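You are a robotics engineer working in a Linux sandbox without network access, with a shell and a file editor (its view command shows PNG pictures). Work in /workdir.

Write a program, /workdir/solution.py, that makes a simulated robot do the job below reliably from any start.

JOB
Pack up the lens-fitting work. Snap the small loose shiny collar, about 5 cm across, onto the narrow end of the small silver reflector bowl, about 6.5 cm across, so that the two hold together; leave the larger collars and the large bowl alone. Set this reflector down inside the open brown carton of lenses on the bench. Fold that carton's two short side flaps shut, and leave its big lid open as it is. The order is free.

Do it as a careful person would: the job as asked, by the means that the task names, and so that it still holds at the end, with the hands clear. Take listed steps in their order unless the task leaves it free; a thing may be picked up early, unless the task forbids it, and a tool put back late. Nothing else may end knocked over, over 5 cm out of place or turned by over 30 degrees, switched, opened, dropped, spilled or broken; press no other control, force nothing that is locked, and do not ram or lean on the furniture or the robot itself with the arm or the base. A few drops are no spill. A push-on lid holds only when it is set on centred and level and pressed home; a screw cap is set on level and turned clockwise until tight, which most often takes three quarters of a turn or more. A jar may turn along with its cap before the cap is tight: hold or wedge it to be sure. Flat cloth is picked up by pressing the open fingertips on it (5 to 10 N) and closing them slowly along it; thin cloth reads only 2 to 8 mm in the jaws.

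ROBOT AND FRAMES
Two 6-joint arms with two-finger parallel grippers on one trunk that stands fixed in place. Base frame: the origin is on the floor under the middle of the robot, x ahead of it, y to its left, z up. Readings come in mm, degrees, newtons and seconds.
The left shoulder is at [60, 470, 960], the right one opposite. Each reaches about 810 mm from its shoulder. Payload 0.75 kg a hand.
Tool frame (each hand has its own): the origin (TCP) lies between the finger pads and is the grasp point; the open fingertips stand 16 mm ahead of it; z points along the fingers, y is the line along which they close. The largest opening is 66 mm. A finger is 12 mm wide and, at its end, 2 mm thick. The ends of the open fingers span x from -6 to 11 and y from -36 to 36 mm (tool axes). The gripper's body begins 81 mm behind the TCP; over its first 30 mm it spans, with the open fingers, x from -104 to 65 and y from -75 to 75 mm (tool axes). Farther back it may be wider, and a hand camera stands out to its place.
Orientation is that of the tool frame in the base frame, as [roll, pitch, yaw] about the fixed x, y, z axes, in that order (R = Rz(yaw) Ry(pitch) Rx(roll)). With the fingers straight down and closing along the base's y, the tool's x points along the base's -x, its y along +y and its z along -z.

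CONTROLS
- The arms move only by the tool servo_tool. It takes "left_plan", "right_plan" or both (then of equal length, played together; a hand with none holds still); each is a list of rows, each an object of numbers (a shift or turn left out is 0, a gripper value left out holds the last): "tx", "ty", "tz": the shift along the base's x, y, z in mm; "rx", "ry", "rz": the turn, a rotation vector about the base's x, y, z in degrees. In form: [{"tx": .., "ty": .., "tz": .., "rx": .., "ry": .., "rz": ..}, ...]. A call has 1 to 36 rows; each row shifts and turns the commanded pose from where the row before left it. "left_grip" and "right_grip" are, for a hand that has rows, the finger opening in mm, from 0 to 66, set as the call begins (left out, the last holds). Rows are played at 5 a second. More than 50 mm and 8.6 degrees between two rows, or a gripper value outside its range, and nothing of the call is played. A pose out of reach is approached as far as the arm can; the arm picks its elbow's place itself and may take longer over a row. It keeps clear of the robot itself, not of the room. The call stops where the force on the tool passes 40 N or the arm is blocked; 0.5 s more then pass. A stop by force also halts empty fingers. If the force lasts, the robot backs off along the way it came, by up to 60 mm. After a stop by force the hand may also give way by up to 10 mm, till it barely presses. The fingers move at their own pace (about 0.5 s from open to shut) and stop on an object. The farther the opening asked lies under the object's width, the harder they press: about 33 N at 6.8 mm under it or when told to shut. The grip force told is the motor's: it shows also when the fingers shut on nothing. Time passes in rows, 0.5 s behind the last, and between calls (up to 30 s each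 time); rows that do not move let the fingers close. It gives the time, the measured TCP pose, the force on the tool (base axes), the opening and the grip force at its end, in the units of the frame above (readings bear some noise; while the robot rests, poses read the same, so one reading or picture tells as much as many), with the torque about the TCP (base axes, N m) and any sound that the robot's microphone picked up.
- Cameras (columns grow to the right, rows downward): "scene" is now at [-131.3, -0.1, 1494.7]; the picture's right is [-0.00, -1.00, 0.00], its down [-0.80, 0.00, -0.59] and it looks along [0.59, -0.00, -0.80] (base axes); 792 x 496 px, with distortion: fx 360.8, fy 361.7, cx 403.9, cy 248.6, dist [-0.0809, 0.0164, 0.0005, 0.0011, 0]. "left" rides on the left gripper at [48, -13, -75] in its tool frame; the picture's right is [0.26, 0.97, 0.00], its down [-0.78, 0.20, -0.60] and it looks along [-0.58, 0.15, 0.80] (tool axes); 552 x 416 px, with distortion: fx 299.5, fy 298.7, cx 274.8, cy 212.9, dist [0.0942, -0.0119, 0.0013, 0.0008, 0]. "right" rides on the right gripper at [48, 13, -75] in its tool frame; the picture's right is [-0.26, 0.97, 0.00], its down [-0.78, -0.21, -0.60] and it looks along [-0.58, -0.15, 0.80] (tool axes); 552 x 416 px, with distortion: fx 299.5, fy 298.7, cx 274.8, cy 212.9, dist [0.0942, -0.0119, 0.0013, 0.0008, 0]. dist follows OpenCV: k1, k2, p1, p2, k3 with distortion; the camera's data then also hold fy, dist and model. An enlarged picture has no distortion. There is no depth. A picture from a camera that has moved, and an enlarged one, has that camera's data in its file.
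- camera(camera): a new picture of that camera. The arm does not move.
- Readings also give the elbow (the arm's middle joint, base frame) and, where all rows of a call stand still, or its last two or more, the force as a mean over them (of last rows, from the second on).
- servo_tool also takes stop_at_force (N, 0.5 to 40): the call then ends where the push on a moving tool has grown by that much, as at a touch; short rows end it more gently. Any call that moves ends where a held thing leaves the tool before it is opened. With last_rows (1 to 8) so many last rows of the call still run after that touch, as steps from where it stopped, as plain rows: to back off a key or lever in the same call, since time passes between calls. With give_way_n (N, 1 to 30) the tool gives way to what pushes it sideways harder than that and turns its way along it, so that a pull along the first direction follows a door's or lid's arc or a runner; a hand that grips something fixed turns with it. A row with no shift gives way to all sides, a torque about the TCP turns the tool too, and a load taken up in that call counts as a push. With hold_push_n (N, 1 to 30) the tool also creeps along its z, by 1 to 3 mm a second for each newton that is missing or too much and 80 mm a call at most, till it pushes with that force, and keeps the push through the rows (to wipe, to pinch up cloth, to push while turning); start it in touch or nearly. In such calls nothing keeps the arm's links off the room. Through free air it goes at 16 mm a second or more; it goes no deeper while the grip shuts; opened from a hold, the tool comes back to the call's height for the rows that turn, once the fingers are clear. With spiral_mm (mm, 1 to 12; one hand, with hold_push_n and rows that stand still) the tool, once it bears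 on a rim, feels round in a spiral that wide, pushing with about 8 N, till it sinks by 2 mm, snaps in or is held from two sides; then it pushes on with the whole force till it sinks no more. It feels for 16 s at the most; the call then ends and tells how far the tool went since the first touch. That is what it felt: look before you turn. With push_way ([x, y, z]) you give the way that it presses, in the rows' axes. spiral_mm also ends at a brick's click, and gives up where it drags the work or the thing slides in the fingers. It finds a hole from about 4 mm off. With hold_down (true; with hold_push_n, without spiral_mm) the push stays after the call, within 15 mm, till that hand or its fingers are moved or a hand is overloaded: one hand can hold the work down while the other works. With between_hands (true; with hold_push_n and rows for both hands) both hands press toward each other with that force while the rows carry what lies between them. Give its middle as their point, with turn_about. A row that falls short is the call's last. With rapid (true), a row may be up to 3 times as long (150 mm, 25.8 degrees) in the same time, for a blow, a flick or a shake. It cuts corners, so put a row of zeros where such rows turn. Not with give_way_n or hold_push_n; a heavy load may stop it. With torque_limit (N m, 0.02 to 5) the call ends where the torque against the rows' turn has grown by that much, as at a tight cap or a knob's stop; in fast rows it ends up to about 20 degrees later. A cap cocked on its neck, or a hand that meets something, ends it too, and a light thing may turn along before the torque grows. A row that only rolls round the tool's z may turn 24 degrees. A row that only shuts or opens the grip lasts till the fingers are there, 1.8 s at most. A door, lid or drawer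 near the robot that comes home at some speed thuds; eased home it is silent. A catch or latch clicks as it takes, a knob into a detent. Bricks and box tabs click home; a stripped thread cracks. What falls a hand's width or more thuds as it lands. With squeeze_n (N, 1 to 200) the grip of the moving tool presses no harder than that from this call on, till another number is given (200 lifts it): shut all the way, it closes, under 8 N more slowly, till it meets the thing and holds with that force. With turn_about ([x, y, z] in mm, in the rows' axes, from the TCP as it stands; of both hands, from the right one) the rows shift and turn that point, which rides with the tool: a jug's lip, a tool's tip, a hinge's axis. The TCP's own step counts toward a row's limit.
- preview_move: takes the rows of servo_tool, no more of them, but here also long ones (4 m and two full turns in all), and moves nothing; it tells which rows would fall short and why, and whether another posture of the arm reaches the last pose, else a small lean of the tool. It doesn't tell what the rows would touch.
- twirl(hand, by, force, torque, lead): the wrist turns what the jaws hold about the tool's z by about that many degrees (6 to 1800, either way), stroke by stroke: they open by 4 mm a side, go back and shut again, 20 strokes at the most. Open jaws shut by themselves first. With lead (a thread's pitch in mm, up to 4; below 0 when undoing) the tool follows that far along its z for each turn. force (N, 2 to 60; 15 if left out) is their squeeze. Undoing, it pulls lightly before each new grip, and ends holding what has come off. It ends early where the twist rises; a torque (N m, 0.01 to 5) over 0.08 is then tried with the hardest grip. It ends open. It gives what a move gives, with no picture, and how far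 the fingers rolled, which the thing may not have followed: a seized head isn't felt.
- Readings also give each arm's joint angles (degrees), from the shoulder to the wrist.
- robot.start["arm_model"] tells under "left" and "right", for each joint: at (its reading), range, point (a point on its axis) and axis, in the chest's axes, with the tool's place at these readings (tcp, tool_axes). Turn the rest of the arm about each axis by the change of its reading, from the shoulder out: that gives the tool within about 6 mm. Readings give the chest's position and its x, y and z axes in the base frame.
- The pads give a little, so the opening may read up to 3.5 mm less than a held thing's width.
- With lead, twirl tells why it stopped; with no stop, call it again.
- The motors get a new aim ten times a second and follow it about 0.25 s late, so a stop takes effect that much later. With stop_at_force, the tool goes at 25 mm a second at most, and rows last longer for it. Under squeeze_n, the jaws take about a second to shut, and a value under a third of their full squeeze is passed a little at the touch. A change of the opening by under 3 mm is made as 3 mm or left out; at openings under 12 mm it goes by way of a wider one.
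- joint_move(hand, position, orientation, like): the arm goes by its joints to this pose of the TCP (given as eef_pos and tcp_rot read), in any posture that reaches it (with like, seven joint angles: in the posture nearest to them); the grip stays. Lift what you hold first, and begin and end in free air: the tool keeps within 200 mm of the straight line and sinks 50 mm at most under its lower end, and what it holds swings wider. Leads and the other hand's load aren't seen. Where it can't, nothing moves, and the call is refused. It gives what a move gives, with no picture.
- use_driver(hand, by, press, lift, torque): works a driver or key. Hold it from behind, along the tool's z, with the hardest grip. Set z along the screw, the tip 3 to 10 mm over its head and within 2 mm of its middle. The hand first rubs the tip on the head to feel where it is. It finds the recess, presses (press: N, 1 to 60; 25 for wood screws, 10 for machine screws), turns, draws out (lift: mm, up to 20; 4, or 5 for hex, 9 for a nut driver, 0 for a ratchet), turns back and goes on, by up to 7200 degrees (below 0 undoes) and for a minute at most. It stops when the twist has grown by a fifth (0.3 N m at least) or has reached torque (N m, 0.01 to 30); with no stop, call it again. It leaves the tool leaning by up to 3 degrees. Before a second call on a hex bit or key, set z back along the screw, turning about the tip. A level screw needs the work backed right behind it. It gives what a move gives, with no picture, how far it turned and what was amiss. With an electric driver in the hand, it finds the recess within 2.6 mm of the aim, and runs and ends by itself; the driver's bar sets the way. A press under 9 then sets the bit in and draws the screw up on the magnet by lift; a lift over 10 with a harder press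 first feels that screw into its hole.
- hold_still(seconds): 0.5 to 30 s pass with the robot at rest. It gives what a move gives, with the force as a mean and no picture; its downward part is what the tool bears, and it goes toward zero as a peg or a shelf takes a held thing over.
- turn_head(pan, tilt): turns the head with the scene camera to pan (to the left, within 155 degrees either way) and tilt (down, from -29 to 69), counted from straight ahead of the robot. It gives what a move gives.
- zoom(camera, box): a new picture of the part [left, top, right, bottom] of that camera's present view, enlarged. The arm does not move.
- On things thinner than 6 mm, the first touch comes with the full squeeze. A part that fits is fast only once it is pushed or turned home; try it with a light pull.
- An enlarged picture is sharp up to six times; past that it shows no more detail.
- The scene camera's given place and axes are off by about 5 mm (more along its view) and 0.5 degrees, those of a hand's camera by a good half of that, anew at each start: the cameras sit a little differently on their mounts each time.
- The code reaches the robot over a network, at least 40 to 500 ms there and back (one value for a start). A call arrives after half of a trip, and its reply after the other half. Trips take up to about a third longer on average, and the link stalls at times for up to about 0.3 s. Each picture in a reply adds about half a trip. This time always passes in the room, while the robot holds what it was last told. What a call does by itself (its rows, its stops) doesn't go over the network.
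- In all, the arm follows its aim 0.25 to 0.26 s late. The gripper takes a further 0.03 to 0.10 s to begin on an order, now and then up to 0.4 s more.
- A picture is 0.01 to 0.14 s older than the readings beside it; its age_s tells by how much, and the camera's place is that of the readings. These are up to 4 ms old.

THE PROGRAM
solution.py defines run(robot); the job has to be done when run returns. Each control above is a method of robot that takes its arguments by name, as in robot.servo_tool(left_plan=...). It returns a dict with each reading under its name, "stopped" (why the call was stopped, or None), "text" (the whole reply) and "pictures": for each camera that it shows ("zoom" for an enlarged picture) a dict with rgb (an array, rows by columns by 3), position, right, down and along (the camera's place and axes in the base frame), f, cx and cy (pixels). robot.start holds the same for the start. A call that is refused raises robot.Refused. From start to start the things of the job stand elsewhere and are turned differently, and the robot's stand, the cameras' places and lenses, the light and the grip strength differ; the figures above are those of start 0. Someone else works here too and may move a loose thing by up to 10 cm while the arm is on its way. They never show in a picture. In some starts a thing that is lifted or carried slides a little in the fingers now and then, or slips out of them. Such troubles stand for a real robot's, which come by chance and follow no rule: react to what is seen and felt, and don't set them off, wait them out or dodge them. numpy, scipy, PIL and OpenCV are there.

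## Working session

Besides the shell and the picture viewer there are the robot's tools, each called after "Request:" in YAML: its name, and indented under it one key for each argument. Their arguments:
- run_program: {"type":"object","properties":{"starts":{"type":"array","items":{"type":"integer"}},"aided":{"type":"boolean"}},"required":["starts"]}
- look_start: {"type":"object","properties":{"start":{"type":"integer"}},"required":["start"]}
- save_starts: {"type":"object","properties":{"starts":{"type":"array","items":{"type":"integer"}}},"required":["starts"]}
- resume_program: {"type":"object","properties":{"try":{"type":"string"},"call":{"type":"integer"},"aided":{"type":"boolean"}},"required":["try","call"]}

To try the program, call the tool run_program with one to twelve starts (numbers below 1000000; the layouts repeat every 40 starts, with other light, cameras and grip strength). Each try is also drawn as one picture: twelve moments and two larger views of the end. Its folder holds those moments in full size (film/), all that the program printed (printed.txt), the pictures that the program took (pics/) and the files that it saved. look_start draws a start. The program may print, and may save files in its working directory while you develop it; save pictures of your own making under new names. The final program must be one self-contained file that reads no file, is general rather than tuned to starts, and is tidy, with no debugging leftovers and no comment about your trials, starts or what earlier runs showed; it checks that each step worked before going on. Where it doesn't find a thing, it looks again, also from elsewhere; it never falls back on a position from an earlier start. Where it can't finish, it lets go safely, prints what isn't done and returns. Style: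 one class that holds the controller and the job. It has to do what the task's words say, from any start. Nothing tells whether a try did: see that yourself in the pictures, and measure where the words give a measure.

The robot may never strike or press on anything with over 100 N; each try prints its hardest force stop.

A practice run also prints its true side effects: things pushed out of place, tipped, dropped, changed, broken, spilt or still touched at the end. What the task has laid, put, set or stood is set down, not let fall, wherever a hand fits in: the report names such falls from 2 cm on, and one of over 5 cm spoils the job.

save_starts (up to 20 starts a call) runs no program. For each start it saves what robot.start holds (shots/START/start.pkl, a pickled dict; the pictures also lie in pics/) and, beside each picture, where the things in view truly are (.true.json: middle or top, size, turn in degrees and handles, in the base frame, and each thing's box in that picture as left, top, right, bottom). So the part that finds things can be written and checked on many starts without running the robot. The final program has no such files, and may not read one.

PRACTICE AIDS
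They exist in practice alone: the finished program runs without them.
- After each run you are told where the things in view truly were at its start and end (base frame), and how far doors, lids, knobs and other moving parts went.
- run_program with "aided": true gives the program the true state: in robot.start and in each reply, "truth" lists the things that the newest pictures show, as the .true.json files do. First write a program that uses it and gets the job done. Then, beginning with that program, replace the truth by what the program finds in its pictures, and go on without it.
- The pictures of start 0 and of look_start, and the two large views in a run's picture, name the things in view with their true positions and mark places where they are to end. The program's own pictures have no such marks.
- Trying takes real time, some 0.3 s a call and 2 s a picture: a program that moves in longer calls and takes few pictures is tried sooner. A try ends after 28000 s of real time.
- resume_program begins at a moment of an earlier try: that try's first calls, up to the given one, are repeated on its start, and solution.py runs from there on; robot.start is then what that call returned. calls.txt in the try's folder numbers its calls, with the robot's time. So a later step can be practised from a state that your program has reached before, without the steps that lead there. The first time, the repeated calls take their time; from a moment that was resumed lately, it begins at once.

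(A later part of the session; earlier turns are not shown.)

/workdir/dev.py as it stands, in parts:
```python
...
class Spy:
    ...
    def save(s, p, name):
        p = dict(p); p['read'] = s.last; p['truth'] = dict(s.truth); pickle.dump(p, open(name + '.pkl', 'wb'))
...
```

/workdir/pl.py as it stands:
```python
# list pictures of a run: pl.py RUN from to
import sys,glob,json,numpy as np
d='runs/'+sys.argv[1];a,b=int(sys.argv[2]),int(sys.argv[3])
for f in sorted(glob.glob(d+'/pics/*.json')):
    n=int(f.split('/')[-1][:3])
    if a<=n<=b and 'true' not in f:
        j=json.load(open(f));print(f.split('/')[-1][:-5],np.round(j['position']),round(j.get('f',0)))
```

Request:
run_program:
  starts: [201,202,206,212,216,233,235,238,203,209,214,222]
  aided: true

```text
start 201: the program ran to its end; ended at 470 s after 318 calls; force stops 0; side effects: none; picture: runs/037_start201/film.png
truly, at the start (base frame, mm): reflector bowl middle [643.0, 258.0, 776.0], turned 161.0 degrees; lens carton top [462.0, -118.0, 764.0], turned -90.0 degrees; right dust flap middle [428.0, -305.0, 870.0], turned to 196.1 degrees (shut 0.0, open 190.0); left dust flap middle [495.0, 71.0, 869.0], turned to 193.4 degrees (shut 0.0, open 190.0); lens carton lid middle [330.0, -94.0, 819.0], turned to 232.2 degrees (shut 0.0, open 190.0); lens middle [405.0, -184.0, 790.0], turned -83.0 degrees; lens middle [407.0, -184.0, 787.0], turned -76.0 degrees; lens middle [407.0, -185.0, 784.0], turned -87.0 degrees; electric screwdriver middle [526.0, -455.0, 1085.0], turned -60.0 degrees; lens middle [415.0, -135.0, 787.0], turned -73.0 degrees; lens middle [405.0, -184.0, 781.0], turned -23.0 degrees; lens middle [389.0, -229.0, 779.0], turned -59.0 degrees; lens middle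 [415.0, -137.0, 784.0], turned -78.0 degrees; lens middle [406.0, -185.0, 778.0], turned -66.0 degrees; lens carton middle [462.0, -118.0, 820.0], turned -100.0 degrees; lens middle [416.0, -135.0, 781.0], turned -77.0 degrees
truly, at the end (base frame, mm): reflector bowl middle [484.0, -166.0, 809.0], turned -13.0 degrees; right dust flap middle [444.0, -219.0, 882.0], turned to -0.0 degrees (shut 0.0, open 190.0); left dust flap middle [481.0, -9.0, 880.0], turned to -0.0 degrees (shut 0.0, open 190.0); right direction switch middle [504.0, -468.0, 1143.0], slid to -0.0 (shut 0.0, open 10.0); electric screwdriver middle [526.0, -455.0, 1085.0], turned -60.0 degrees; right start lever middle [538.0, -476.0, 1057.0], turned to -0.0 degrees (shut 0.0, open 4.0); right torque collar middle [525.0, -455.0, 971.0], turned to 60.0 degrees (shut 0.0, open 200.0); right driver bit middle [524.0, -455.0, 917.0], turned to -0.0 degrees (shut 0.0, open 360.0); tissue paper middle [463.0, -365.0, 762.0], its own corners [[424.0, -346.0, 762.0], [445.0, -405.0, 762.0], [503.0, -383.0, 762.0], [482.0, -325.0, 762.0]], 100% lying open; tissue paper middle [473.0, -213.0, 792.0], its own corners [[434.0, -186.0, 794.0], [432.0, -239.0, 794.0], [511.0, -238.0, 781.0], [513.0, -187.0, 790.0]], 100% lying open; tissue paper middle [469.0, -208.0, 789.0], its own corners [[423.0, -187.0, 793.0], [432.0, -237.0, 775.0], [516.0, -230.0, 786.0], [506.0, -172.0, 788.0]], 99% lying open; reflector collar middle [486.0, -166.0, 832.0], turned 122.0 degrees; lens carton lid middle [333.0, -92.0, 817.0], turned to 233.8 degrees (shut 0.0, open 190.0)
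truly, parts that move: right dust flap turns from 0 (shut) to 190 (open) degrees: 196.1 at the start, -0 to 197.4 on the way, -0 at the end; left dust flap turns from 0 (shut) to 190 (open) degrees: 193.4 at the start, -0 to 193.4 on the way, -0 at the end; lens carton lid turns from 0 (shut) to 190 (open) degrees: 232.2 at the start, 232.2 to 233.8 on the way, 233.8 at the end; right torque collar turns from 0 (shut) to 200 (open) degrees: 60 at the start, 60 to 60 on the way, 60 at the end; right driver bit turns from 0 (shut) to 360 (open) degrees: -0 at the start, -0 to -0 on the way, -0 at the end; right direction switch slides from 0 (shut) to 10 (open) mm: -0 at the start, -0 to -0 on the way, -0 at the end; right start lever turns from 0 (shut) to 4 (open) degrees: -0 at the start, -0 to -0 on the way, -0 at the end
head [  4.3 -10.7   9.9] flaps {1: 2.0, -1: 0.0} skew [array([ 1.4, -0.6,  0. ]), array([ 1.4, -3.5, -0. ])] {'left': array([ 0. ,  0. , -0.1]), 'right': array([-2.9,  5.4,  2.7])}

start 202: the program ran to its end; ended at 440 s after 325 calls; force stops 0; side effects: none; picture: runs/037_start202/film.png
truly, at the start (base frame, mm): reflector bowl middle [563.0, 169.0, 776.0], turned -139.0 degrees; lens carton top [412.0, -118.0, 764.0], turned -90.0 degrees; right dust flap middle [378.0, -305.0, 870.0], turned to 196.1 degrees (shut 0.0, open 190.0); left dust flap middle [445.0, 71.0, 869.0], turned to 193.4 degrees (shut 0.0, open 190.0); lens carton lid middle [280.0, -94.0, 819.0], turned to 232.2 degrees (shut 0.0, open 190.0); electric screwdriver middle [476.0, -455.0, 1085.0], turned -60.0 degrees; lens middle [355.0, -184.0, 790.0], turned -83.0 degrees; lens middle [357.0, -184.0, 787.0], turned -76.0 degrees;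 lens middle [357.0, -185.0, 784.0], turned -87.0 degrees; lens carton middle [412.0, -117.0, 820.0], turned -100.0 degrees; lens middle [365.0, -135.0, 787.0], turned -73.0 degrees; lens middle [355.0, -183.0, 781.0], turned -23.0 degrees; yellow screwdriver middle [512.0, 791.0, 771.0], turned 12.0 degrees; lens middle [365.0, -137.0, 784.0], turned -78.0 degrees; lens middle [356.0, -185.0, 778.0], turned -66.0 degrees; lens middle [339.0, -229.0, 779.0], turned -59.0 degrees
truly, at the end (base frame, mm): reflector bowl middle [435.0, -169.0, 809.0], turned -7.0 degrees; right dust flap middle [393.0, -221.0, 882.0], turned to -0.0 degrees (shut 0.0, open 190.0); left dust flap middle [430.0, -11.0, 880.0], turned to -0.0 degrees (shut 0.0, open 190.0); right direction switch middle [454.0, -468.0, 1143.0], slid to -0.0 (shut 0.0, open 10.0); electric screwdriver middle [476.0, -455.0, 1085.0], turned -60.0 degrees; right start lever middle [488.0, -476.0, 1057.0], turned to -0.0 degrees (shut 0.0, open 4.0); right torque collar middle [475.0, -455.0, 971.0], turned to 60.0 degrees (shut 0.0, open 200.0); right driver bit middle [475.0, -455.0, 917.0], turned to -0.0 degrees (shut 0.0, open 360.0); tissue paper middle [414.0, -365.0, 762.0], its own corners [[374.0, -346.0, 762.0], [395.0, -405.0, 762.0], [453.0, -383.0, 762.0], [432.0, -325.0, 762.0]], 100% lying open; lens middle [356.0, -182.0, 790.0], turned -82.0 degrees; lens middle [358.0, -183.0, 787.0], turned -76.0 degrees; tissue paper middle [422.0, -215.0, 792.0], its own corners [[385.0, -185.0, 794.0], [380.0, -238.0, 794.0], [459.0, -242.0, 780.0], [465.0, -193.0, 790.0]], 100% lying open; tissue paper middle [419.0, -210.0, 789.0], its own corners [[374.0, -186.0, 793.0], [380.0, -236.0, 775.0],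 [464.0, -235.0, 786.0], [458.0, -177.0, 789.0]], 100% lying open; reflector collar middle [436.0, -169.0, 832.0], turned 91.0 degrees; lens carton lid middle [282.0, -94.0, 817.0], turned to 233.8 degrees (shut 0.0, open 190.0); large reflector collar middle [518.0, 552.0, 780.0], turned -22.0 degrees
truly, parts that move: right dust flap turns from 0 (shut) to 190 (open) degrees: 196.1 at the start, -0 to 197.3 on the way, -0 at the end; left dust flap turns from 0 (shut) to 190 (open) degrees: 193.4 at the start, -0 to 193.4 on the way, -0 at the end; lens carton lid turns from 0 (shut) to 190 (open) degrees: 232.2 at the start, 232.2 to 233.8 on the way, 233.8 at the end; right torque collar turns from 0 (shut) to 200 (open) degrees: 60 at the start, 60 to 60 on the way, 60 at the end; right driver bit turns from 0 (shut) to 360 (open) degrees: -0 at the start, -0 to -0 on the way, -0 at the end; right direction switch slides from 0 (shut) to 10 (open) mm: -0 at the start, -0 to -0 on the way, -0 at the end; right start lever turns from 0 (shut) to 4 (open) degrees: -0 at the start, -0 to -0 on the way, -0 at the end
head [-6.  -0.1  7.7] flaps {1: 4.0, -1: 2.0} skew [array([-1.9,  2.7, -0. ]), array([-0.3, -1.5, -0. ])] {'left': array([ 0. ,  0. , -2.6]), 'right': array([-1. , -2.7,  0.9])}

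start 206: the program ran to its end; ended at 479 s after 337 calls; force stops 0; side effects: none; picture: runs/037_start206/film.png
truly, at the start (base frame, mm): reflector bowl middle [639.0, 116.0, 776.0], turned 166.0 degrees; lens carton top [462.0, -68.0, 764.0], turned -90.0 degrees; right dust flap middle [428.0, -255.0, 870.0], turned to 196.1 degrees (shut 0.0, open 190.0); left dust flap middle [495.0, 121.0, 869.0], turned to 193.4 degrees (shut 0.0, open 190.0); lens carton lid middle [330.0, -44.0, 819.0], turned to 232.2 degrees (shut 0.0, open 190.0); lens middle [405.0, -134.0, 790.0], turned -83.0 degrees; lens middle [407.0, -134.0, 787.0], turned -76.0 degrees; lens middle [389.0, -179.0, 779.0], turned -59.0 degrees; lens middle [407.0, -135.0, 784.0], turned -87.0 degrees; lens middle [405.0, -133.0, 781.0], turned -23.0 degrees; lens middle [406.0, -135.0, 778.0], turned -66.0 degrees; lens middle [415.0, -85.0, 787.0], turned -73.0 degrees; lens middle [406.0, -133.0, 775.0], turned -82.0 degrees; lens middle [415.0, -87.0, 784.0], turned -78.0 degrees; lens middle [408.0, -136.0, 772.0], turned -88.0 degrees; lens middle [416.0, -85.0, 781.0], turned -77.0 degrees
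truly, at the end (base frame, mm): reflector bowl middle [486.0, -96.0, 809.0], turned 7.0 degrees; right dust flap middle [444.0, -172.0, 882.0], turned to -0.0 degrees (shut 0.0, open 190.0); left dust flap middle [481.0, 39.0, 880.0], turned to -0.0 degrees (shut 0.0, open 190.0); right direction switch middle [504.0, -418.0, 1143.0], slid to -0.0 (shut 0.0, open 10.0); electric screwdriver middle [526.0, -405.0, 1085.0], turned -60.0 degrees; right start lever middle [538.0, -426.0, 1057.0], turned to -0.0 degrees (shut 0.0, open 4.0); right torque collar middle [525.0, -405.0, 971.0], turned to 60.0 degrees (shut 0.0, open 200.0); right driver bit middle [525.0, -405.0, 917.0], turned to -0.0 degrees (shut 0.0, open 360.0); tissue paper middle [464.0, -315.0, 762.0], its own corners [[424.0, -296.0, 762.0], [445.0, -355.0, 762.0], [503.0, -333.0, 762.0], [482.0, -275.0, 762.0]], 100% lying open; tissue paper middle [510.0, 256.0, 762.0], its own corners [[501.0, 253.0, 764.0], [506.0, 247.0, 760.0], [519.0, 259.0, 760.0], [513.0, 265.0, 760.0]], 100% lying open
truly, parts that move: right dust flap turns from 0 (shut) to 190 (open) degrees: 196.1 at the start, -0 to 197.3 on the way, -0 at the end; left dust flap turns from 0 (shut) to 190 (open) degrees: 193.4 at the start, -0 to 193.4 on the way, -0 at the end; lens carton lid turns from 0 (shut) to 190 (open) degrees: 232.2 at the start, 232.2 to 233.8 on the way, 233.8 at the end; right direction switch slides from 0 (shut) to 10 (open) mm: -0 at the start, -0 to -0 on the way, -0 at the end; right torque collar turns from 0 (shut) to 200 (open) degrees: 60 at the start, 60 to 60 on the way, 60 at the end; right driver bit turns from 0 (shut) to 360 (open) degrees: -0 at the start, -0 to -0 on the way, -0 at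 the end; right start lever turns from 0 (shut) to 4 (open) degrees: -0 at the start, -0 to -0 on the way, -0 at the end
Setback: the bowl is not where it was seen
head [-0.9 -7.8 -3. ] flaps {1: 2.0, -1: 4.0} skew [array([-1.4,  1. , -0. ]), array([-0.9, -2.7, -0. ])] {'left': array([ 0. ,  0. , -0.8]), 'right': array([-3. ,  0.9, -3.1])}

start 212: the program ran to its end; ended at 453 s after 322 calls; force stops 0; side effects: none; picture: runs/037_start212/film.png
truly, at the start (base frame, mm): reflector bowl middle [436.0, 156.0, 776.0], turned -39.0 degrees; lens carton top [412.0, -68.0, 764.0], turned -90.0 degrees; right dust flap middle [378.0, -255.0, 870.0], turned to 196.1 degrees (shut 0.0, open 190.0); left dust flap middle [445.0, 121.0, 869.0], turned to 193.4 degrees (shut 0.0, open 190.0); lens carton lid middle [280.0, -44.0, 819.0], turned to 232.2 degrees (shut 0.0, open 190.0); lens middle [383.0, 60.0, 777.0], turned -22.0 degrees; lens middle [382.0, 59.0, 774.0], turned -54.0 degrees; reflector collar middle [410.0, 260.0, 774.0], turned -90.0 degrees; lens middle [385.0, 59.0, 771.0], turned -63.0 degrees; lens middle [355.0, -134.0, 790.0], turned -83.0 degrees; lens middle [357.0, -134.0, 787.0], turned -76.0 degrees; lens middle [365.0, -85.0, 787.0], turned -73.0 degrees; lens middle [357.0, -135.0, 784.0], turned -87.0 degrees; lens carton middle [412.0, -67.0, 820.0], turned -100.0 degrees; lens middle [365.0, -87.0, 784.0], turned -78.0 degrees; lens middle [355.0, -133.0, 781.0], turned -23.0 degrees
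truly, at the end (base frame, mm): reflector bowl middle [431.0, -123.0, 809.0], turned -172.0 degrees; lens carton top [414.0, -63.0, 764.0], turned -90.0 degrees; right dust flap middle [395.0, -167.0, 882.0], turned to -0.0 degrees (shut 0.0, open 190.0); left dust flap middle [432.0, 43.0, 880.0], turned to -0.0 degrees (shut 0.0, open 190.0); right direction switch middle [454.0, -418.0, 1143.0], slid to -0.0 (shut 0.0, open 10.0); electric screwdriver middle [476.0, -405.0, 1085.0], turned -60.0 degrees; right start lever middle [488.0, -426.0, 1057.0], turned to -0.0 degrees (shut 0.0, open 4.0); right torque collar middle [475.0, -405.0, 971.0], turned to 60.0 degrees (shut 0.0, open 200.0); right driver bit middle [475.0, -405.0, 917.0], turned to -0.0 degrees (shut 0.0, open 360.0); tissue paper middle [414.0, -315.0, 762.0], its own corners [[374.0, -296.0, 762.0], [395.0, -355.0, 762.0], [453.0, -333.0, 762.0], [432.0, -275.0, 762.0]], 100% lying open; tissue paper middle [460.0, 256.0, 762.0], its own corners [[451.0, 253.0, 764.0], [456.0, 247.0, 760.0], [469.0, 259.0, 760.0], [463.0, 265.0, 760.0]], 100% lying open; tissue paper middle [421.0, -160.0, 791.0], its own corners [[385.0, -129.0, 796.0], [378.0, -183.0, 792.0], [457.0, -188.0, 779.0], [463.0, -137.0, 790.0]], 100% lying open; reflector collar middle [432.0, -124.0, 831.0], turned 102.0 degrees; tissue paper middle [418.0, -155.0, 789.0], its own corners [[373.0, -130.0, 796.0], [378.0, -180.0, 776.0], [463.0, -179.0, 782.0], [457.0, -122.0, 789.0]], 95% lying open; large reflector collar middle [518.0, 602.0, 780.0], turned -22.0 degrees
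truly, parts that move: right dust flap turns from 0 (shut) to 190 (open) degrees: 196.1 at the start, -0 to 197.4 on the way, -0 at the end; left dust flap turns from 0 (shut) to 190 (open) degrees: 193.4 at the start, -0 to 193.4 on the way, -0 at the end; lens carton lid turns from 0 (shut) to 190 (open) degrees: 232.2 at the start, 232.2 to 233 on the way, 233 at the end; right direction switch slides from 0 (shut) to 10 (open) mm: -0 at the start, -0 to -0 on the way, -0 at the end; right torque collar turns from 0 (shut) to 200 (open) degrees: 60 at the start, 60 to 60 on the way, 60 at the end; right driver bit turns from 0 (shut) to 360 (open) degrees: -0 at the start, -0 to -0 on the way, -0 at the end; right start lever turns from 0 (shut) to 4 (open) degrees: -0 at the start, -0 to -0 on the way, -0 at the end
head [-3.9 -0.3  7. ] flaps {1: 0.0, -1: 0.0} skew [array([ 0.7, -0.6, -0. ]), array([ 0.6, -1.9,  0. ])] {'left': array([0. , 0. , 0.3]), 'right': array([-3.3,  5.2,  0.7])}

start 216: the program ran to its end; ended at 369 s after 262 calls; force stops 0; side effects: none; picture: runs/037_start216/film.png
truly, at the start (base frame, mm): reflector bowl middle [545.0, 430.0, 776.0], turned 5.0 degrees; lens carton top [412.0, -18.0, 764.0], turned -90.0 degrees; right dust flap middle [378.0, -205.0, 870.0], turned to 196.1 degrees (shut 0.0, open 190.0); left dust flap middle [445.0, 171.0, 869.0], turned to 193.4 degrees (shut 0.0, open 190.0); lens carton lid middle [280.0, 6.0, 819.0], turned to 232.2 degrees (shut 0.0, open 190.0); lens middle [355.0, -84.0, 790.0], turned -83.0 degrees; lens middle [357.0, -84.0, 787.0], turned -76.0 degrees; lens middle [357.0, -85.0, 784.0], turned -87.0 degrees; lens middle [355.0, -84.0, 781.0],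 turned -23.0 degrees; lens middle [365.0, -35.0, 787.0], turned -73.0 degrees; lens middle [339.0, -129.0, 779.0], turned -59.0 degrees; lens middle [356.0, -85.0, 778.0], turned -66.0 degrees; lens middle [365.0, -37.0, 784.0], turned -78.0 degrees; lens middle [340.0, -132.0, 776.0], turned -60.0 degrees; lens middle [356.0, -83.0, 775.0], turned -82.0 degrees; lens carton middle [412.0, -18.0, 820.0], turned -100.0 degrees
truly, at the end (base frame, mm): reflector bowl middle [432.0, -71.0, 809.0], turned -163.0 degrees; lens carton top [413.0, -19.0, 764.0], turned -90.0 degrees; right dust flap middle [393.0, -123.0, 882.0], turned to -0.0 degrees (shut 0.0, open 190.0); left dust flap middle [431.0, 88.0, 880.0], turned to -0.0 degrees (shut 0.0, open 190.0); right direction switch middle [454.0, -368.0, 1143.0], slid to -0.0 (shut 0.0, open 10.0); electric screwdriver middle [476.0, -355.0, 1085.0], turned -60.0 degrees; right start lever middle [488.0, -376.0, 1057.0], turned to -0.0 degrees (shut 0.0, open 4.0); right torque collar middle [475.0, -355.0, 971.0], turned to 60.0 degrees (shut 0.0, open 200.0); right driver bit middle [474.0, -355.0, 917.0], turned to -0.0 degrees (shut 0.0, open 360.0); tissue paper middle [414.0, -265.0, 762.0], its own corners [[374.0, -246.0, 762.0], [395.0, -305.0, 762.0], [453.0, -283.0, 762.0], [432.0, -225.0, 762.0]], 100% lying open; tissue paper middle [460.0, 306.0, 762.0], its own corners [[451.0, 303.0, 764.0], [456.0, 297.0, 760.0], [469.0, 308.0, 760.0], [463.0, 315.0, 760.0]], 100% lying open; lens middle [340.0, -128.0, 779.0], turned -60.0 degrees; lens middle [341.0, -131.0, 776.0], turned -60.0 degrees; lens middle [338.0, -131.0, 773.0], turned -82.0 degrees; lens middle [339.0, -131.0, 770.0], turned -88.0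 degrees
truly, parts that move: right dust flap turns from 0 (shut) to 190 (open) degrees: 196.1 at the start, -0 to 197.3 on the way, -0 at the end; left dust flap turns from 0 (shut) to 190 (open) degrees: 193.4 at the start, -0 to 193.4 on the way, -0 at the end; lens carton lid turns from 0 (shut) to 190 (open) degrees: 232.2 at the start, 232.2 to 233.8 on the way, 233.8 at the end; right direction switch slides from 0 (shut) to 10 (open) mm: -0 at the start, -0 to -0 on the way, -0 at the end; right torque collar turns from 0 (shut) to 200 (open) degrees: 60 at the start, 60 to 60 on the way, 60 at the end; right driver bit turns from 0 (shut) to 360 (open) degrees: -0 at the start, -0 to -0 on the way, -0 at the end; right start lever turns from 0 (shut) to 4 (open) degrees: -0 at the start, -0 to -0 on the way, -0 at the end
head [-0.8  4.5 11.3] flaps {1: 0.0, -1: 2.0} skew [array([-3.6,  0. , -0. ]), array([ 0.7, -0.8,  0. ])] {'left': array([ 0. ,  0. , -1.4]), 'right': array([-0.8, -4.3,  3.8])}

start 233: the program ran to its end; ended at 426 s after 320 calls; force stops 0; side effects: none; picture: runs/037_start233/film.png
truly, at the start (base frame, mm): reflector bowl middle [609.0, 271.0, 776.0], turned -18.0 degrees; lens carton top [462.0, -168.0, 764.0], turned -90.0 degrees; right dust flap middle [428.0, -355.0, 870.0], turned to 196.1 degrees (shut 0.0, open 190.0); left dust flap middle [495.0, 21.0, 869.0], turned to 193.4 degrees (shut 0.0, open 190.0); lens carton lid middle [330.0, -144.0, 819.0], turned to 232.2 degrees (shut 0.0, open 190.0); lens middle [405.0, -234.0, 790.0], turned -83.0 degrees; lens middle [407.0, -234.0, 787.0], turned -76.0 degrees; lens middle [407.0, -235.0, 784.0], turned -87.0 degrees; lens middle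 [415.0, -185.0, 787.0], turned -73.0 degrees; lens middle [405.0, -233.0, 781.0], turned -23.0 degrees; lens carton middle [462.0, -167.0, 820.0], turned -100.0 degrees; lens middle [415.0, -187.0, 784.0], turned -78.0 degrees; lens middle [406.0, -235.0, 778.0], turned -66.0 degrees; lens middle [416.0, -185.0, 781.0], turned -77.0 degrees; lens middle [389.0, -279.0, 779.0], turned -59.0 degrees; lens middle [406.0, -233.0, 775.0], turned -82.0 degrees
truly, at the end (base frame, mm): reflector bowl middle [482.0, -216.0, 809.0], turned 167.0 degrees; right dust flap middle [446.0, -269.0, 882.0], turned to -0.0 degrees (shut 0.0, open 190.0); left dust flap middle [482.0, -58.0, 880.0], turned to -0.0 degrees (shut 0.0, open 190.0); right direction switch middle [504.0, -518.0, 1143.0], slid to -0.0 (shut 0.0, open 10.0); electric screwdriver middle [526.0, -505.0, 1085.0], turned -60.0 degrees; right start lever middle [538.0, -526.0, 1057.0], turned to -0.0 degrees (shut 0.0, open 4.0); right torque collar middle [525.0, -505.0, 971.0], turned to 60.0 degrees (shut 0.0, open 200.0); right driver bit middle [525.0, -505.0, 917.0], turned to -0.0 degrees (shut 0.0, open 360.0); tissue paper middle [464.0, -415.0, 762.0], its own corners [[424.0, -396.0, 762.0], [445.0, -455.0, 762.0], [503.0, -433.0, 762.0], [482.0, -375.0, 762.0]], 100% lying open; lens carton lid middle [334.0, -143.0, 817.0], turned to 233.8 degrees (shut 0.0, open 190.0); reflector collar middle [483.0, -217.0, 832.0], turned 102.0 degrees; tissue paper middle [475.0, -259.0, 792.0], its own corners [[439.0, -228.0, 794.0], [433.0, -281.0, 795.0], [511.0, -288.0, 781.0], [518.0, -237.0, 790.0]], 100% lying open; tissue paper middle [472.0, -203.0, 793.0], its own corners [[429.0, -187.0, 795.0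], [446.0, -240.0, 792.0], [515.0, -218.0, 791.0], [497.0, -166.0, 795.0]], 100% lying open; lens middle [468.0, -190.0, 792.0], turned -88.0 degrees; lens middle [468.0, -191.0, 789.0], turned -34.0 degrees; lens carton middle [465.0, -164.0, 820.0], turned -100.0 degrees
truly, parts that move: right dust flap turns from 0 (shut) to 190 (open) degrees: 196.1 at the start, -0 to 197.3 on the way, -0 at the end; left dust flap turns from 0 (shut) to 190 (open) degrees: 193.4 at the start, -0 to 193.4 on the way, -0 at the end; lens carton lid turns from 0 (shut) to 190 (open) degrees: 232.2 at the start, 232.2 to 233.8 on the way, 233.8 at the end; right direction switch slides from 0 (shut) to 10 (open) mm: -0 at the start, -0 to -0 on the way, -0 at the end; right torque collar turns from 0 (shut) to 200 (open) degrees: 60 at the start, 60 to 60 on the way, 60 at the end; right driver bit turns from 0 (shut) to 360 (open) degrees: -0 at the start, -0 to -0 on the way, -0 at the end; right start lever turns from 0 (shut) to 4 (open) degrees: -0 at the start, -0 to -0 on the way, -0 at the end
head [-8.  -4.3 12. ] flaps {1: 2.0, -1: 0.0} skew [array([0.9, 0.2, 0. ]), array([ 2.9,  0.1, -0. ])] {'left': array([ 0.,  0., -1.]), 'right': array([-5.4,  1.3,  4. ])}

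start 235: the program ran to its end; ended at 510 s after 305 calls; force stops 0; side effects: none; picture: runs/037_start235/film.png
truly, at the start (base frame, mm): reflector bowl middle [442.0, 182.0, 776.0], turned -95.0 degrees; lens carton top [412.0, -68.0, 764.0], turned -90.0 degrees; right dust flap middle [378.0, -255.0, 870.0], turned to 196.1 degrees (shut 0.0, open 190.0); left dust flap middle [445.0, 121.0, 869.0], turned to 193.4 degrees (shut 0.0, open 190.0); lens carton lid middle [280.0, -44.0, 819.0], turned to 232.2 degrees (shut 0.0, open 190.0); lens middle [355.0, -134.0, 790.0], turned -83.0 degrees; lens middle [365.0, -85.0, 787.0], turned -73.0 degrees; lens middle [365.0, -87.0, 784.0], turned -78.0 degrees; lens middle [357.0, -134.0, 787.0], turned -76.0 degrees; lens carton middle [412.0, -68.0, 820.0], turned -100.0 degrees; lens middle [357.0, -135.0, 784.0], turned -87.0 degrees; lens middle [366.0, -85.0, 781.0], turned -77.0 degrees; lens middle [355.0, -134.0, 781.0], turned -23.0 degrees; tissue paper middle [384.0, -50.0, 786.0], its own corners [[360.0, -20.0, 779.0], [357.0, -75.0, 792.0], [407.0, -77.0, 796.0], [410.0, -22.0, 780.0]], 100% lying open; lens middle [365.0, -86.0, 778.0], turned -4.0 degrees; lens middle [356.0, -135.0, 778.0], turned -66.0 degrees
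truly, at the end (base frame, mm): reflector bowl middle [430.0, -112.0, 809.0], turned 7.0 degrees; lens carton top [415.0, -64.0, 764.0], turned -90.0 degrees; right dust flap middle [396.0, -168.0, 882.0], turned to -0.0 degrees (shut 0.0, open 190.0); left dust flap middle [432.0, 43.0, 880.0], turned to -0.0 degrees (shut 0.0, open 190.0); right direction switch middle [454.0, -418.0, 1143.0], slid to -0.0 (shut 0.0, open 10.0); electric screwdriver middle [476.0, -405.0, 1085.0], turned -60.0 degrees; right start lever middle [488.0, -426.0, 1057.0], turned to -0.0 degrees (shut 0.0, open 4.0); right torque collar middle [475.0, -405.0, 971.0], turned to 60.0 degrees (shut 0.0, open 200.0); right driver bit middle [474.0, -405.0, 917.0], turned to -0.0 degrees (shut 0.0, open 360.0); tissue paper middle [413.0, -315.0, 762.0], its own corners [[374.0, -296.0, 762.0], [395.0, -355.0, 762.0], [453.0, -333.0, 762.0], [432.0, -275.0, 762.0]], 100% lying open; tissue paper middle [460.0, 256.0, 762.0], its own corners [[451.0, 253.0, 764.0], [456.0, 247.0, 760.0], [469.0, 258.0, 760.0], [463.0, 265.0, 760.0]], 100% lying open; tissue paper middle [422.0, -162.0, 793.0], its own corners [[386.0, -131.0, 793.0], [379.0, -183.0, 795.0], [458.0, -190.0, 781.0], [465.0, -140.0, 792.0]], 100% lying open; lens middle [358.0, -129.0, 790.0], turned -82.0 degrees; lens middle [360.0, -130.0, 787.0], turned -76.0 degrees; tissue paper middle [419.0, -156.0, 789.0], its own corners [[375.0, -131.0, 792.0], [379.0, -181.0, 775.0], [464.0, -183.0, 786.0], [459.0, -124.0, 789.0]], 100% lying open; lens middle [444.0, -193.0, 776.0], turned -36.0 degrees
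truly, parts that move: right dust flap turns from 0 (shut) to 190 (open) degrees: 196.1 at the start, -0 to 197.4 on the way, -0 at the end; left dust flap turns from 0 (shut) to 190 (open) degrees: 193.4 at the start, -0 to 193.4 on the way, -0 at the end; lens carton lid turns from 0 (shut) to 190 (open) degrees: 232.2 at the start, 232.2 to 233 on the way, 233 at the end; right direction switch slides from 0 (shut) to 10 (open) mm: -0 at the start, -0 to -0 on the way, -0 at the end; right torque collar turns from 0 (shut) to 200 (open) degrees: 60 at the start, 60 to 60 on the way, 60 at the end; right driver bit turns from 0 (shut) to 360 (open) degrees: -0 at the start, -0 to -0 on the way, -0 at the end; right start lever turns from 0 (shut) to 4 (open) degrees: -0 at the start, -0 to -0 on the way, -0 at the end
head [  4.6 -11.6   4.7] flaps {1: 0.0, -1: 0.0} skew [array([-1.1,  0. ,  0.1]), array([ 3.3, -1.2,  0. ])] {'left': array([ 0. ,  0. , -0.5]), 'right': array([-3.9,  1.8,  4. ])}

start 238: the program ran to its end; ended at 485 s after 324 calls; force stops 0; side effects: none; picture: runs/037_start238/film.png
truly, at the start (base frame, mm): right dust flap middle [428.0, -255.0, 870.0], turned to 196.1 degrees (shut 0.0, open 190.0); left dust flap middle [495.0, 121.0, 869.0], turned to 193.4 degrees (shut 0.0, open 190.0); lens carton lid middle [330.0, -44.0, 819.0], turned to 232.2 degrees (shut 0.0, open 190.0); lens middle [405.0, -134.0, 790.0], turned -83.0 degrees; lens middle [407.0, -134.0, 787.0], turned -76.0 degrees; lens middle [389.0, -179.0, 779.0], turned -59.0 degrees; lens middle [407.0, -135.0, 784.0], turned -87.0 degrees; lens middle [390.0, -181.0, 776.0], turned -60.0 degrees; lens middle [405.0, -133.0, 781.0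], turned -23.0 degrees; lens middle [388.0, -181.0, 773.0], turned -82.0 degrees; lens middle [406.0, -135.0, 778.0], turned -66.0 degrees; lens middle [389.0, -181.0, 770.0], turned -88.0 degrees; lens middle [406.0, -133.0, 775.0], turned -82.0 degrees; lens middle [415.0, -85.0, 787.0], turned -73.0 degrees; lens middle [408.0, -136.0, 772.0], turned -88.0 degrees; lens middle [415.0, -87.0, 784.0], turned -78.0 degrees
truly, at the end (base frame, mm): reflector bowl middle [480.0, -104.0, 809.0], turned 6.0 degrees; right dust flap middle [442.0, -172.0, 882.0], turned to -0.0 degrees (shut 0.0, open 190.0); left dust flap middle [479.0, 39.0, 880.0], turned to -0.0 degrees (shut 0.0, open 190.0); right direction switch middle [504.0, -418.0, 1143.0], slid to -0.0 (shut 0.0, open 10.0); electric screwdriver middle [526.0, -405.0, 1085.0], turned -60.0 degrees; right start lever middle [538.0, -426.0, 1057.0], turned to -0.0 degrees (shut 0.0, open 4.0); right torque collar middle [525.0, -405.0, 971.0], turned to 60.0 degrees (shut 0.0, open 200.0); right driver bit middle [525.0, -405.0, 917.0], turned to -0.0 degrees (shut 0.0, open 360.0); tissue paper middle [464.0, -315.0, 762.0], its own corners [[424.0, -296.0, 762.0], [445.0, -355.0, 762.0], [503.0, -333.0, 762.0], [482.0, -275.0, 762.0]], 100% lying open
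truly, parts that move: right dust flap turns from 0 (shut) to 190 (open) degrees: 196.1 at the start, -0 to 197.6 on the way, -0 at the end; left dust flap turns from 0 (shut) to 190 (open) degrees: 193.4 at the start, -0 to 193.4 on the way, -0 at the end; lens carton lid turns from 0 (shut) to 190 (open) degrees: 232.2 at the start, 232.2 to 234.1 on the way, 234.1 at the end; right direction switch slides from 0 (shut) to 10 (open) mm: -0 at the start, -0 to -0 on the way, -0 at the end; right torque collar turns from 0 (shut) to 200 (open) degrees: 60 at the start, 60 to 60 on the way, 60 at the end; right driver bit turns from 0 (shut) to 360 (open) degrees: -0 at the start, -0 to -0 on the way, -0 at the end; right start lever turns from 0 (shut) to 4 (open) degrees: -0 at the start, -0 to -0 on the way, -0 at the end
head [-5.1 -2.6  0.2] flaps {1: 0.0, -1: 4.0} skew [array([ 1.3,  0.2, -0. ]), array([0.4, 3.3, 0.1])] {'left': array([ 0. ,  0. , -0.1]), 'right': array([ 0.7, -7.4, -0.2])}

start 203: the program ran to its end; ended at 450 s after 344 calls; force stops 0; side effects: none; picture: runs/037_start203/film.png
truly, at the start (base frame, mm): reflector bowl middle [648.0, 245.0, 776.0], turned 24.0 degrees; lens carton top [462.0, -68.0, 764.0], turned -90.0 degrees; right dust flap middle [428.0, -255.0, 870.0], turned to 196.1 degrees (shut 0.0, open 190.0); left dust flap middle [495.0, 121.0, 869.0], turned to 193.4 degrees (shut 0.0, open 190.0); lens carton lid middle [330.0, -44.0, 819.0], turned to 232.2 degrees (shut 0.0, open 190.0); tuck flap middle [263.0, -33.0, 754.0], turned to 38.0 degrees (shut 0.0, open 100.0); lens carton middle [462.0, -68.0, 820.0], turned -100.0 degrees; tissue paper middle [434.0, -50.0, 786.0], its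 own corners [[410.0, -20.0, 779.0], [407.0, -75.0, 792.0], [457.0, -77.0, 796.0], [460.0, -22.0, 780.0]], 100% lying open; tissue paper middle [470.0, -110.0, 793.0], its own corners [[427.0, -94.0, 793.0], [444.0, -148.0, 792.0], [512.0, -126.0, 791.0], [495.0, -72.0, 793.0]], 100% lying open; yellow screwdriver middle [562.0, 841.0, 771.0], turned 12.0 degrees; tissue paper middle [473.0, -166.0, 794.0], its own corners [[437.0, -136.0, 799.0], [430.0, -187.0, 788.0], [509.0, -192.0, 778.0], [516.0, -146.0, 800.0]], 94% lying open; tissue paper middle [470.0, -160.0, 790.0], its own corners [[425.0, -136.0, 798.0], [431.0, -182.0, 770.0], [515.0, -185.0, 785.0], [509.0, -129.0, 788.0]], 92% lying open; right direction switch middle [504.0, -418.0, 1143.0], slid to -0.0 (shut 0.0, open 10.0); electric screwdriver middle [526.0, -405.0, 1085.0], turned -60.0 degrees; large reflector collar middle [568.0, 602.0, 780.0], turned -22.0 degrees; tissue paper middle [487.0, -25.0, 786.0], its own corners [[444.0, 13.0, 784.0], [438.0, -47.0, 800.0], [531.0, -63.0, 790.0], [538.0, 1.0, 785.0]], 96% lying open
truly, at the end (base frame, mm): reflector bowl middle [481.0, -118.0, 809.0], turned -174.0 degrees; right dust flap middle [443.0, -172.0, 882.0], turned to -0.0 degrees (shut 0.0, open 190.0); left dust flap middle [480.0, 38.0, 880.0], turned to -0.0 degrees (shut 0.0, open 190.0); right direction switch middle [504.0, -418.0, 1143.0], slid to -0.0 (shut 0.0, open 10.0); electric screwdriver middle [526.0, -405.0, 1085.0], turned -60.0 degrees; right start lever middle [538.0, -426.0, 1057.0], turned to -0.0 degrees (shut 0.0, open 4.0); right torque collar middle [525.0, -405.0, 971.0], turned to 60.0 degrees (shut 0.0, open 200.0); right driver bit middle [524.0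, -405.0, 917.0], turned to -0.0 degrees (shut 0.0, open 360.0); tissue paper middle [463.0, -315.0, 762.0], its own corners [[424.0, -296.0, 762.0], [445.0, -355.0, 762.0], [503.0, -333.0, 762.0], [482.0, -275.0, 762.0]], 100% lying open
truly, parts that move: right dust flap turns from 0 (shut) to 190 (open) degrees: 196.1 at the start, -0 to 197.2 on the way, -0 at the end; left dust flap turns from 0 (shut) to 190 (open) degrees: 193.4 at the start, -0 to 193.4 on the way, -0 at the end; lens carton lid turns from 0 (shut) to 190 (open) degrees: 232.2 at the start, 232.2 to 233.7 on the way, 233.7 at the end; tuck flap turns from 0 (shut) to 100 (open) degrees: 38 at the start, 38 to 38 on the way, 38 at the end; right direction switch slides from 0 (shut) to 10 (open) mm: -0 at the start, -0 to -0 on the way, -0 at the end; right torque collar turns from 0 (shut) to 200 (open) degrees: 60 at the start, 60 to 60 on the way, 60 at the end; right driver bit turns from 0 (shut) to 360 (open) degrees: -0 at the start, -0 to -0 on the way, -0 at the end; right start lever turns from 0 (shut) to 4 (open) degrees: -0 at the start, -0 to -0 on the way, -0 at the end
Setback: the bowl is not where it was seen
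head [-9.9 -5.1  6.9] flaps {1: 0.0, -1: 0.0} skew [array([-2.3,  2.1,  0. ]), array([-0.7,  1.1, -0. ])] {'left': array([ 0. ,  0. , -2.4]), 'right': array([ 1.4, -3.3, -1.8])}

start 209: the program ran to its end; ended at 90 s after 86 calls; force stops 0; side effects: none; picture: runs/037_start209/film.png
truly, at the start (base frame, mm): reflector bowl middle [560.0, 334.0, 776.0], turned 160.0 degrees; lens carton top [412.0, -68.0, 764.0], turned -90.0 degrees; right dust flap middle [378.0, -255.0, 870.0], turned to 196.1 degrees (shut 0.0, open 190.0); left dust flap middle [445.0, 121.0, 869.0], turned to 193.4 degrees (shut 0.0, open 190.0); lens carton lid middle [280.0, -44.0, 819.0], turned to 232.2 degrees (shut 0.0, open 190.0); lens middle [355.0, -134.0, 790.0], turned -83.0 degrees; lens middle [357.0, -134.0, 787.0], turned -76.0 degrees; lens middle [365.0, -85.0, 787.0], turned -73.0 degrees; lens middle [357.0, -135.0, 784.0], turned -87.0 degrees; lens middle [365.0, -87.0, 784.0], turned -78.0 degrees; lens middle [355.0, -134.0, 781.0], turned -23.0 degrees; lens carton middle [412.0, -68.0, 820.0], turned -100.0 degrees; lens middle [366.0, -85.0, 781.0], turned -77.0 degrees; lens middle [356.0, -135.0, 778.0], turned -66.0 degrees; lens middle [365.0, -86.0, 778.0], turned -4.0 degrees; lens middle [356.0, -133.0, 775.0], turned -82.0 degrees
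truly, at the end (base frame, mm): reflector bowl middle [560.0, 334.0, 776.0], turned 160.0 degrees; lens carton top [412.0, -68.0, 764.0], turned -90.0 degrees; right dust flap middle [378.0, -255.0, 870.0], turned to 196.1 degrees (shut 0.0, open 190.0); left dust flap middle [445.0, 121.0, 869.0], turned to 193.4 degrees (shut 0.0, open 190.0); right direction switch middle [454.0, -418.0, 1143.0], slid to -0.0 (shut 0.0, open 10.0); electric screwdriver middle [476.0, -405.0, 1085.0], turned -60.0 degrees; right start lever middle [488.0, -426.0, 1057.0], turned to -0.0 degrees (shut 0.0, open 4.0); right torque collar middle [475.0, -405.0, 971.0], turned to 60.0 degrees (shut 0.0, open 200.0); right driver bit middle [474.0, -405.0, 917.0], turned to -0.0 degrees (shut 0.0, open 360.0); tissue paper middle [413.0, -315.0, 762.0], its own corners [[374.0, -296.0, 762.0], [395.0, -355.0, 762.0], [453.0, -333.0, 762.0], [432.0, -275.0, 762.0]], 100% lying open; reflector collar middle [410.0, 260.0, 774.0], turned -90.0 degrees; lens middle [355.0, -134.0, 790.0], turned -83.0 degrees; tissue paper middle [423.0, -166.0, 794.0], its own corners [[387.0, -136.0, 799.0], [380.0, -187.0, 788.0], [459.0, -192.0, 778.0], [466.0, -146.0, 800.0]], 94% lying open; lens middle [357.0, -134.0, 787.0], turned -76.0 degrees; tissue paper middle [460.0, 256.0, 762.0], its own corners [[451.0, 253.0, 764.0], [456.0, 247.0, 760.0], [469.0, 258.0, 760.0], [463.0, 265.0, 760.0]], 100% lying open; lens middle [357.0, -135.0, 784.0], turned -87.0 degrees
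truly, parts that move: right dust flap turns from 0 (shut) to 190 (open) degrees: 196.1 at the start, 196.1 to 196.1 on the way, 196.1 at the end; left dust flap turns from 0 (shut) to 190 (open) degrees: 193.4 at the start, 193.4 to 193.4 on the way, 193.4 at the end; lens carton lid turns from 0 (shut) to 190 (open) degrees: 232.2 at the start, 232.2 to 232.2 on the way, 232.2 at the end; right direction switch slides from 0 (shut) to 10 (open) mm: -0 at the start, -0 to -0 on the way, -0 at the end; right torque collar turns from 0 (shut) to 200 (open) degrees: 60 at the start, 60 to 60 on the way, 60 at the end; right driver bit turns from 0 (shut) to 360 (open) degrees: -0 at the start, -0 to -0 on the way, -0 at the end; right start lever turns from 0 (shut) to 4 (open) degrees: -0 at the start, -0 to -0 on the way, -0 at the end
Setback: the carton was not found
Setback: the carton was not found
Setback: the carton was not found
Setback: the carton was not found
Setback: the carton was not found
Not done: snap the collar onto the bowl; set the reflector in the carton; shut the left flap; shut the right flap
head [0. 0. 0.] flaps {1: 195.0, -1: 195.0} skew [array([0., 0., 0.]), array([0., 0., 0.])] {'left': array([0., 0., 0.]), 'right': array([0., 0., 0.])}

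start 214: the program ran to its end; ended at 426 s after 319 calls; force stops 0; side effects: none; picture: runs/037_start214/film.png
truly, at the start (base frame, mm): reflector bowl middle [622.0, 219.0, 776.0], turned 80.0 degrees; lens carton top [462.0, -68.0, 764.0], turned -90.0 degrees; right dust flap middle [428.0, -255.0, 870.0], turned to 196.1 degrees (shut 0.0, open 190.0); left dust flap middle [495.0, 121.0, 869.0], turned to 193.4 degrees (shut 0.0, open 190.0); lens carton lid middle [330.0, -44.0, 819.0], turned to 232.2 degrees (shut 0.0, open 190.0); tuck flap middle [263.0, -33.0, 754.0], turned to 38.0 degrees (shut 0.0, open 100.0); lens carton middle [462.0, -68.0, 820.0], turned -100.0 degrees; tissue paper middle [434.0, -50.0, 786.0], its own corners [[410.0, -20.0, 779.0], [407.0, -75.0, 792.0], [457.0, -77.0, 796.0], [460.0, -22.0, 780.0]], 100% lying open; tissue paper middle [470.0, -110.0, 793.0], its own corners [[427.0, -94.0, 793.0], [444.0, -148.0, 792.0], [512.0, -126.0, 791.0], [495.0, -72.0, 793.0]], 100% lying open; lens middle [452.0, -144.0, 781.0], turned -24.0 degrees; tissue paper middle [470.0, -160.0, 790.0], its own corners [[425.0, -136.0, 798.0], [431.0, -182.0, 770.0], [515.0, -185.0, 785.0], [509.0, -129.0, 788.0]], 92% lying open; tissue paper middle [473.0, -166.0, 794.0], its own corners [[437.0, -136.0, 799.0], [430.0, -187.0, 788.0], [509.0, -192.0, 778.0], [516.0, -146.0, 800.0]], 94% lying open; tissue paper middle [487.0, -25.0, 786.0], its own corners [[444.0, 13.0, 784.0], [438.0, -47.0, 800.0], [531.0, -63.0, 790.0], [538.0, 1.0, 785.0]], 96% lying open; tissue paper middle [494.0, -26.0, 790.0], its own corners [[489.0, 25.0, 788.0], [442.0, -23.0, 790.0], [500.0, -75.0, 793.0], [546.0, -30.0, 785.0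]], 99% lying open; lens middle [511.0, -101.0, 790.0], turned -21.0 degrees; tissue paper middle [488.0, -20.0, 782.0], its own corners [[432.0, -7.0, 778.0], [463.0, -66.0, 799.0], [545.0, -35.0, 784.0], [514.0, 29.0, 774.0]], 99% lying open
truly, at the end (base frame, mm): reflector bowl middle [482.0, -115.0, 809.0], turned -174.0 degrees; right dust flap middle [444.0, -171.0, 882.0], turned to -0.0 degrees (shut 0.0, open 190.0); left dust flap middle [481.0, 39.0, 880.0], turned to -0.0 degrees (shut 0.0, open 190.0); right direction switch middle [504.0, -418.0, 1143.0], slid to -0.0 (shut 0.0, open 10.0); electric screwdriver middle [526.0, -405.0, 1085.0], turned -60.0 degrees; right start lever middle [538.0, -426.0, 1057.0], turned to -0.0 degrees (shut 0.0, open 4.0); right torque collar middle [525.0, -405.0, 971.0], turned to 60.0 degrees (shut 0.0, open 200.0); right driver bit middle [524.0, -405.0, 917.0], turned to -0.0 degrees (shut 0.0, open 360.0); tissue paper middle [463.0, -315.0, 762.0], its own corners [[424.0, -296.0, 762.0], [445.0, -355.0, 762.0], [503.0, -333.0, 762.0], [482.0, -275.0, 762.0]], 100% lying open
truly, parts that move: right dust flap turns from 0 (shut) to 190 (open) degrees: 196.1 at the start, -0 to 197.3 on the way, -0 at the end; left dust flap turns from 0 (shut) to 190 (open) degrees: 193.4 at the start, -0 to 193.4 on the way, -0 at the end; lens carton lid turns from 0 (shut) to 190 (open) degrees: 232.2 at the start, 232.2 to 233.8 on the way, 233.8 at the end; tuck flap turns from 0 (shut) to 100 (open) degrees: 38 at the start, 38 to 38 on the way, 38 at the end; right direction switch slides from 0 (shut) to 10 (open) mm: -0 at the start, -0 to -0 on the way, -0 at the end; right torque collar turns from 0 (shut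) to 200 (open) degrees: 60 at the start, 60 to 60 on the way, 60 at the end; right driver bit turns from 0 (shut) to 360 (open) degrees: -0 at the start, -0 to -0 on the way, -0 at the end; right start lever turns from 0 (shut) to 4 (open) degrees: -0 at the start, -0 to -0 on the way, -0 at the end
head [-8.2 -3.8 -0.7] flaps {1: 0.0, -1: 0.0} skew [array([-1.3, -0.8,  0. ]), array([-0.6, -1.3, -0. ])] {'left': array([0., 0., 0.]), 'right': array([-4.8,  0.7, -1.3])}

start 222: the program ran to its end; ended at 399 s after 299 calls; force stops 0; side effects: none; picture: runs/037_start222/film.png
truly, at the start (base frame, mm): reflector bowl middle [561.0, 327.0, 776.0], turned -1.0 degrees; lens carton top [462.0, -68.0, 764.0], turned -90.0 degrees; right dust flap middle [428.0, -255.0, 870.0], turned to 196.1 degrees (shut 0.0, open 190.0); left dust flap middle [495.0, 121.0, 869.0], turned to 193.4 degrees (shut 0.0, open 190.0); lens carton lid middle [330.0, -44.0, 819.0], turned to 232.2 degrees (shut 0.0, open 190.0); reflector collar middle [460.0, 260.0, 774.0], turned -90.0 degrees; tuck flap middle [263.0, -33.0, 754.0], turned to 38.0 degrees (shut 0.0, open 100.0); lens carton middle [462.0, -67.0, 820.0], turned -100.0 degrees; tissue paper middle [434.0, -49.0, 786.0], its own corners [[410.0, -20.0, 779.0], [407.0, -75.0, 792.0], [457.0, -77.0, 796.0], [460.0, -22.0, 780.0]], 100% lying open; lens middle [465.0, -94.0, 792.0], turned -88.0 degrees; lens middle [465.0, -95.0, 789.0], turned -33.0 degrees; tissue paper middle [470.0, -110.0, 793.0], its own corners [[427.0, -94.0, 793.0], [444.0, -148.0, 792.0], [512.0, -125.0, 791.0], [495.0, -72.0, 793.0]], 100% lying open; lens middle [463.0, -96.0, 787.0], turned -14.0 degrees; lens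 middle [464.0, -96.0, 781.0], turned -71.0 degrees; tissue paper middle [510.0, 256.0, 762.0], its own corners [[501.0, 253.0, 764.0], [506.0, 247.0, 760.0], [519.0, 259.0, 760.0], [513.0, 265.0, 760.0]], 100% lying open; lens middle [466.0, -95.0, 778.0], turned -64.0 degrees
truly, at the end (base frame, mm): reflector bowl middle [484.0, -104.0, 809.0], turned -175.0 degrees; lens carton top [462.0, -68.0, 764.0], turned -90.0 degrees; right dust flap middle [443.0, -172.0, 882.0], turned to -0.0 degrees (shut 0.0, open 190.0); left dust flap middle [480.0, 38.0, 880.0], turned to -0.0 degrees (shut 0.0, open 190.0); right direction switch middle [504.0, -418.0, 1143.0], slid to -0.0 (shut 0.0, open 10.0); electric screwdriver middle [526.0, -405.0, 1085.0], turned -60.0 degrees; right start lever middle [538.0, -426.0, 1057.0], turned to -0.0 degrees (shut 0.0, open 4.0); right torque collar middle [525.0, -405.0, 971.0], turned to 60.0 degrees (shut 0.0, open 200.0); right driver bit middle [525.0, -405.0, 917.0], turned to -0.0 degrees (shut 0.0, open 360.0); tissue paper middle [464.0, -315.0, 762.0], its own corners [[424.0, -296.0, 762.0], [445.0, -355.0, 762.0], [503.0, -333.0, 762.0], [482.0, -275.0, 762.0]], 100% lying open; tissue paper middle [510.0, 256.0, 762.0], its own corners [[501.0, 253.0, 764.0], [506.0, 247.0, 760.0], [519.0, 259.0, 760.0], [513.0, 265.0, 760.0]], 100% lying open
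truly, parts that move: right dust flap turns from 0 (shut) to 190 (open) degrees: 196.1 at the start, -0 to 197.4 on the way, -0 at the end; left dust flap turns from 0 (shut) to 190 (open) degrees: 193.4 at the start, -0 to 193.4 on the way, -0 at the end; lens carton lid turns from 0 (shut) to 190 (open) degrees: 232.2 at the start, 232.2 to 233.9 on the way, 233.9 at the end; tuck flap turns from 0 (shut) to 100 (open) degrees: 38 at the start, 38 to 38 on the way, 38 at the end; right direction switch slides from 0 (shut) to 10 (open) mm: -0 at the start, -0 to -0 on the way, -0 at the end; right torque collar turns from 0 (shut) to 200 (open) degrees: 60 at the start, 60 to 60 on the way, 60 at the end; right driver bit turns from 0 (shut) to 360 (open) degrees: -0 at the start, -0 to -0 on the way, -0 at the end; right start lever turns from 0 (shut) to 4 (open) degrees: -0 at the start, -0 to -0 on the way, -0 at the end
head [-2.3  8.8  0. ] flaps {1: 0.0, -1: 0.0} skew [array([-0.2, -0.5, -0. ]), array([0.9, 0.5, 0. ])] {'left': array([0., 0., 1.]), 'right': array([ 0.4, -2.1,  2.4])}
```

```bash
cd /workdir; head -8 runs/037_start209/log.txt | cut -c1-150; python3 pl.py 037_start209 0 22 | paste - - - | cut -c1-170; python3 - <<'EOF'
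from PIL import Image
import glob
fs=[sorted(glob.glob('/workdir/runs/037_start%d/pics/0*_zoom.png'%s))[i] for s,i in((209,0),(209,1),(235,0),(235,1))]
M=Image.new('RGB',(1200,750))
for i,f in enumerate(fs): M.paste(Image.open(f).convert('RGB').resize((600,375)),(600*(i%2),375*(i//2)))
M.save('/workdir/v/pm.png')
EOF
```

```text
#8 carton [403.3 -56.1 881.5] -8.9 {1: 14.0, -1: 195.0} 0.58 | l [193.4] r [196.1]
#12 carton [405.8 -60.2 881.5] -9.1 {1: 14.0, -1: 195.0} 0.59 | l [193.4] r [196.1]
#16 carton [404.1 -63.3 881.5] -9.0 {1: 195.0, -1: 200.0} 0.60 | l [193.4] r [196.1]
#20 carton [972.2 470.4 881.5] -2.2 {1: 195.0, -1: 195.0} 0.22 | l [193.4] r [196.1]
Setback: the carton was not found
#24 carton [403.2 -56.1 881.5] -8.9 {1: 14.0, -1: 195.0} 0.58 | l [193.4] r [196.1]
#28 carton [405.8 -60.2 881.5] -9.1 {1: 6.0, -1: 195.0} 0.59 | l [193.4] r [196.1]
#32 carton [402.9 -64.2 881.5] -9.6 {1: 195.0, -1: 200.0} 0.59 | l [193.4] r [196.1]
000_left [ 220.   98. 1141.] 300	000_right [ 223.  -92. 1141.] 300	000_scene [-127.   -3. 1491.] 408
008_scene [-124.   12. 1495.] 408	009_zoom [-124.   12. 1495.] 372	010_zoom [-124.   12. 1495.] 1039
012_scene [-122.  -23. 1502.] 408	013_zoom [-122.  -23. 1502.] 372	014_zoom [-122.  -23. 1502.] 1044
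016_scene [-131.   44. 1502.] 408	017_zoom [-131.   44. 1502.] 372	018_zoom [-131.   44. 1502.] 904
020_scene [-112.   14. 1518.] 408	021_zoom [-112.   14. 1518.] 372	022_zoom [-112.   14. 1518.] 1751
```

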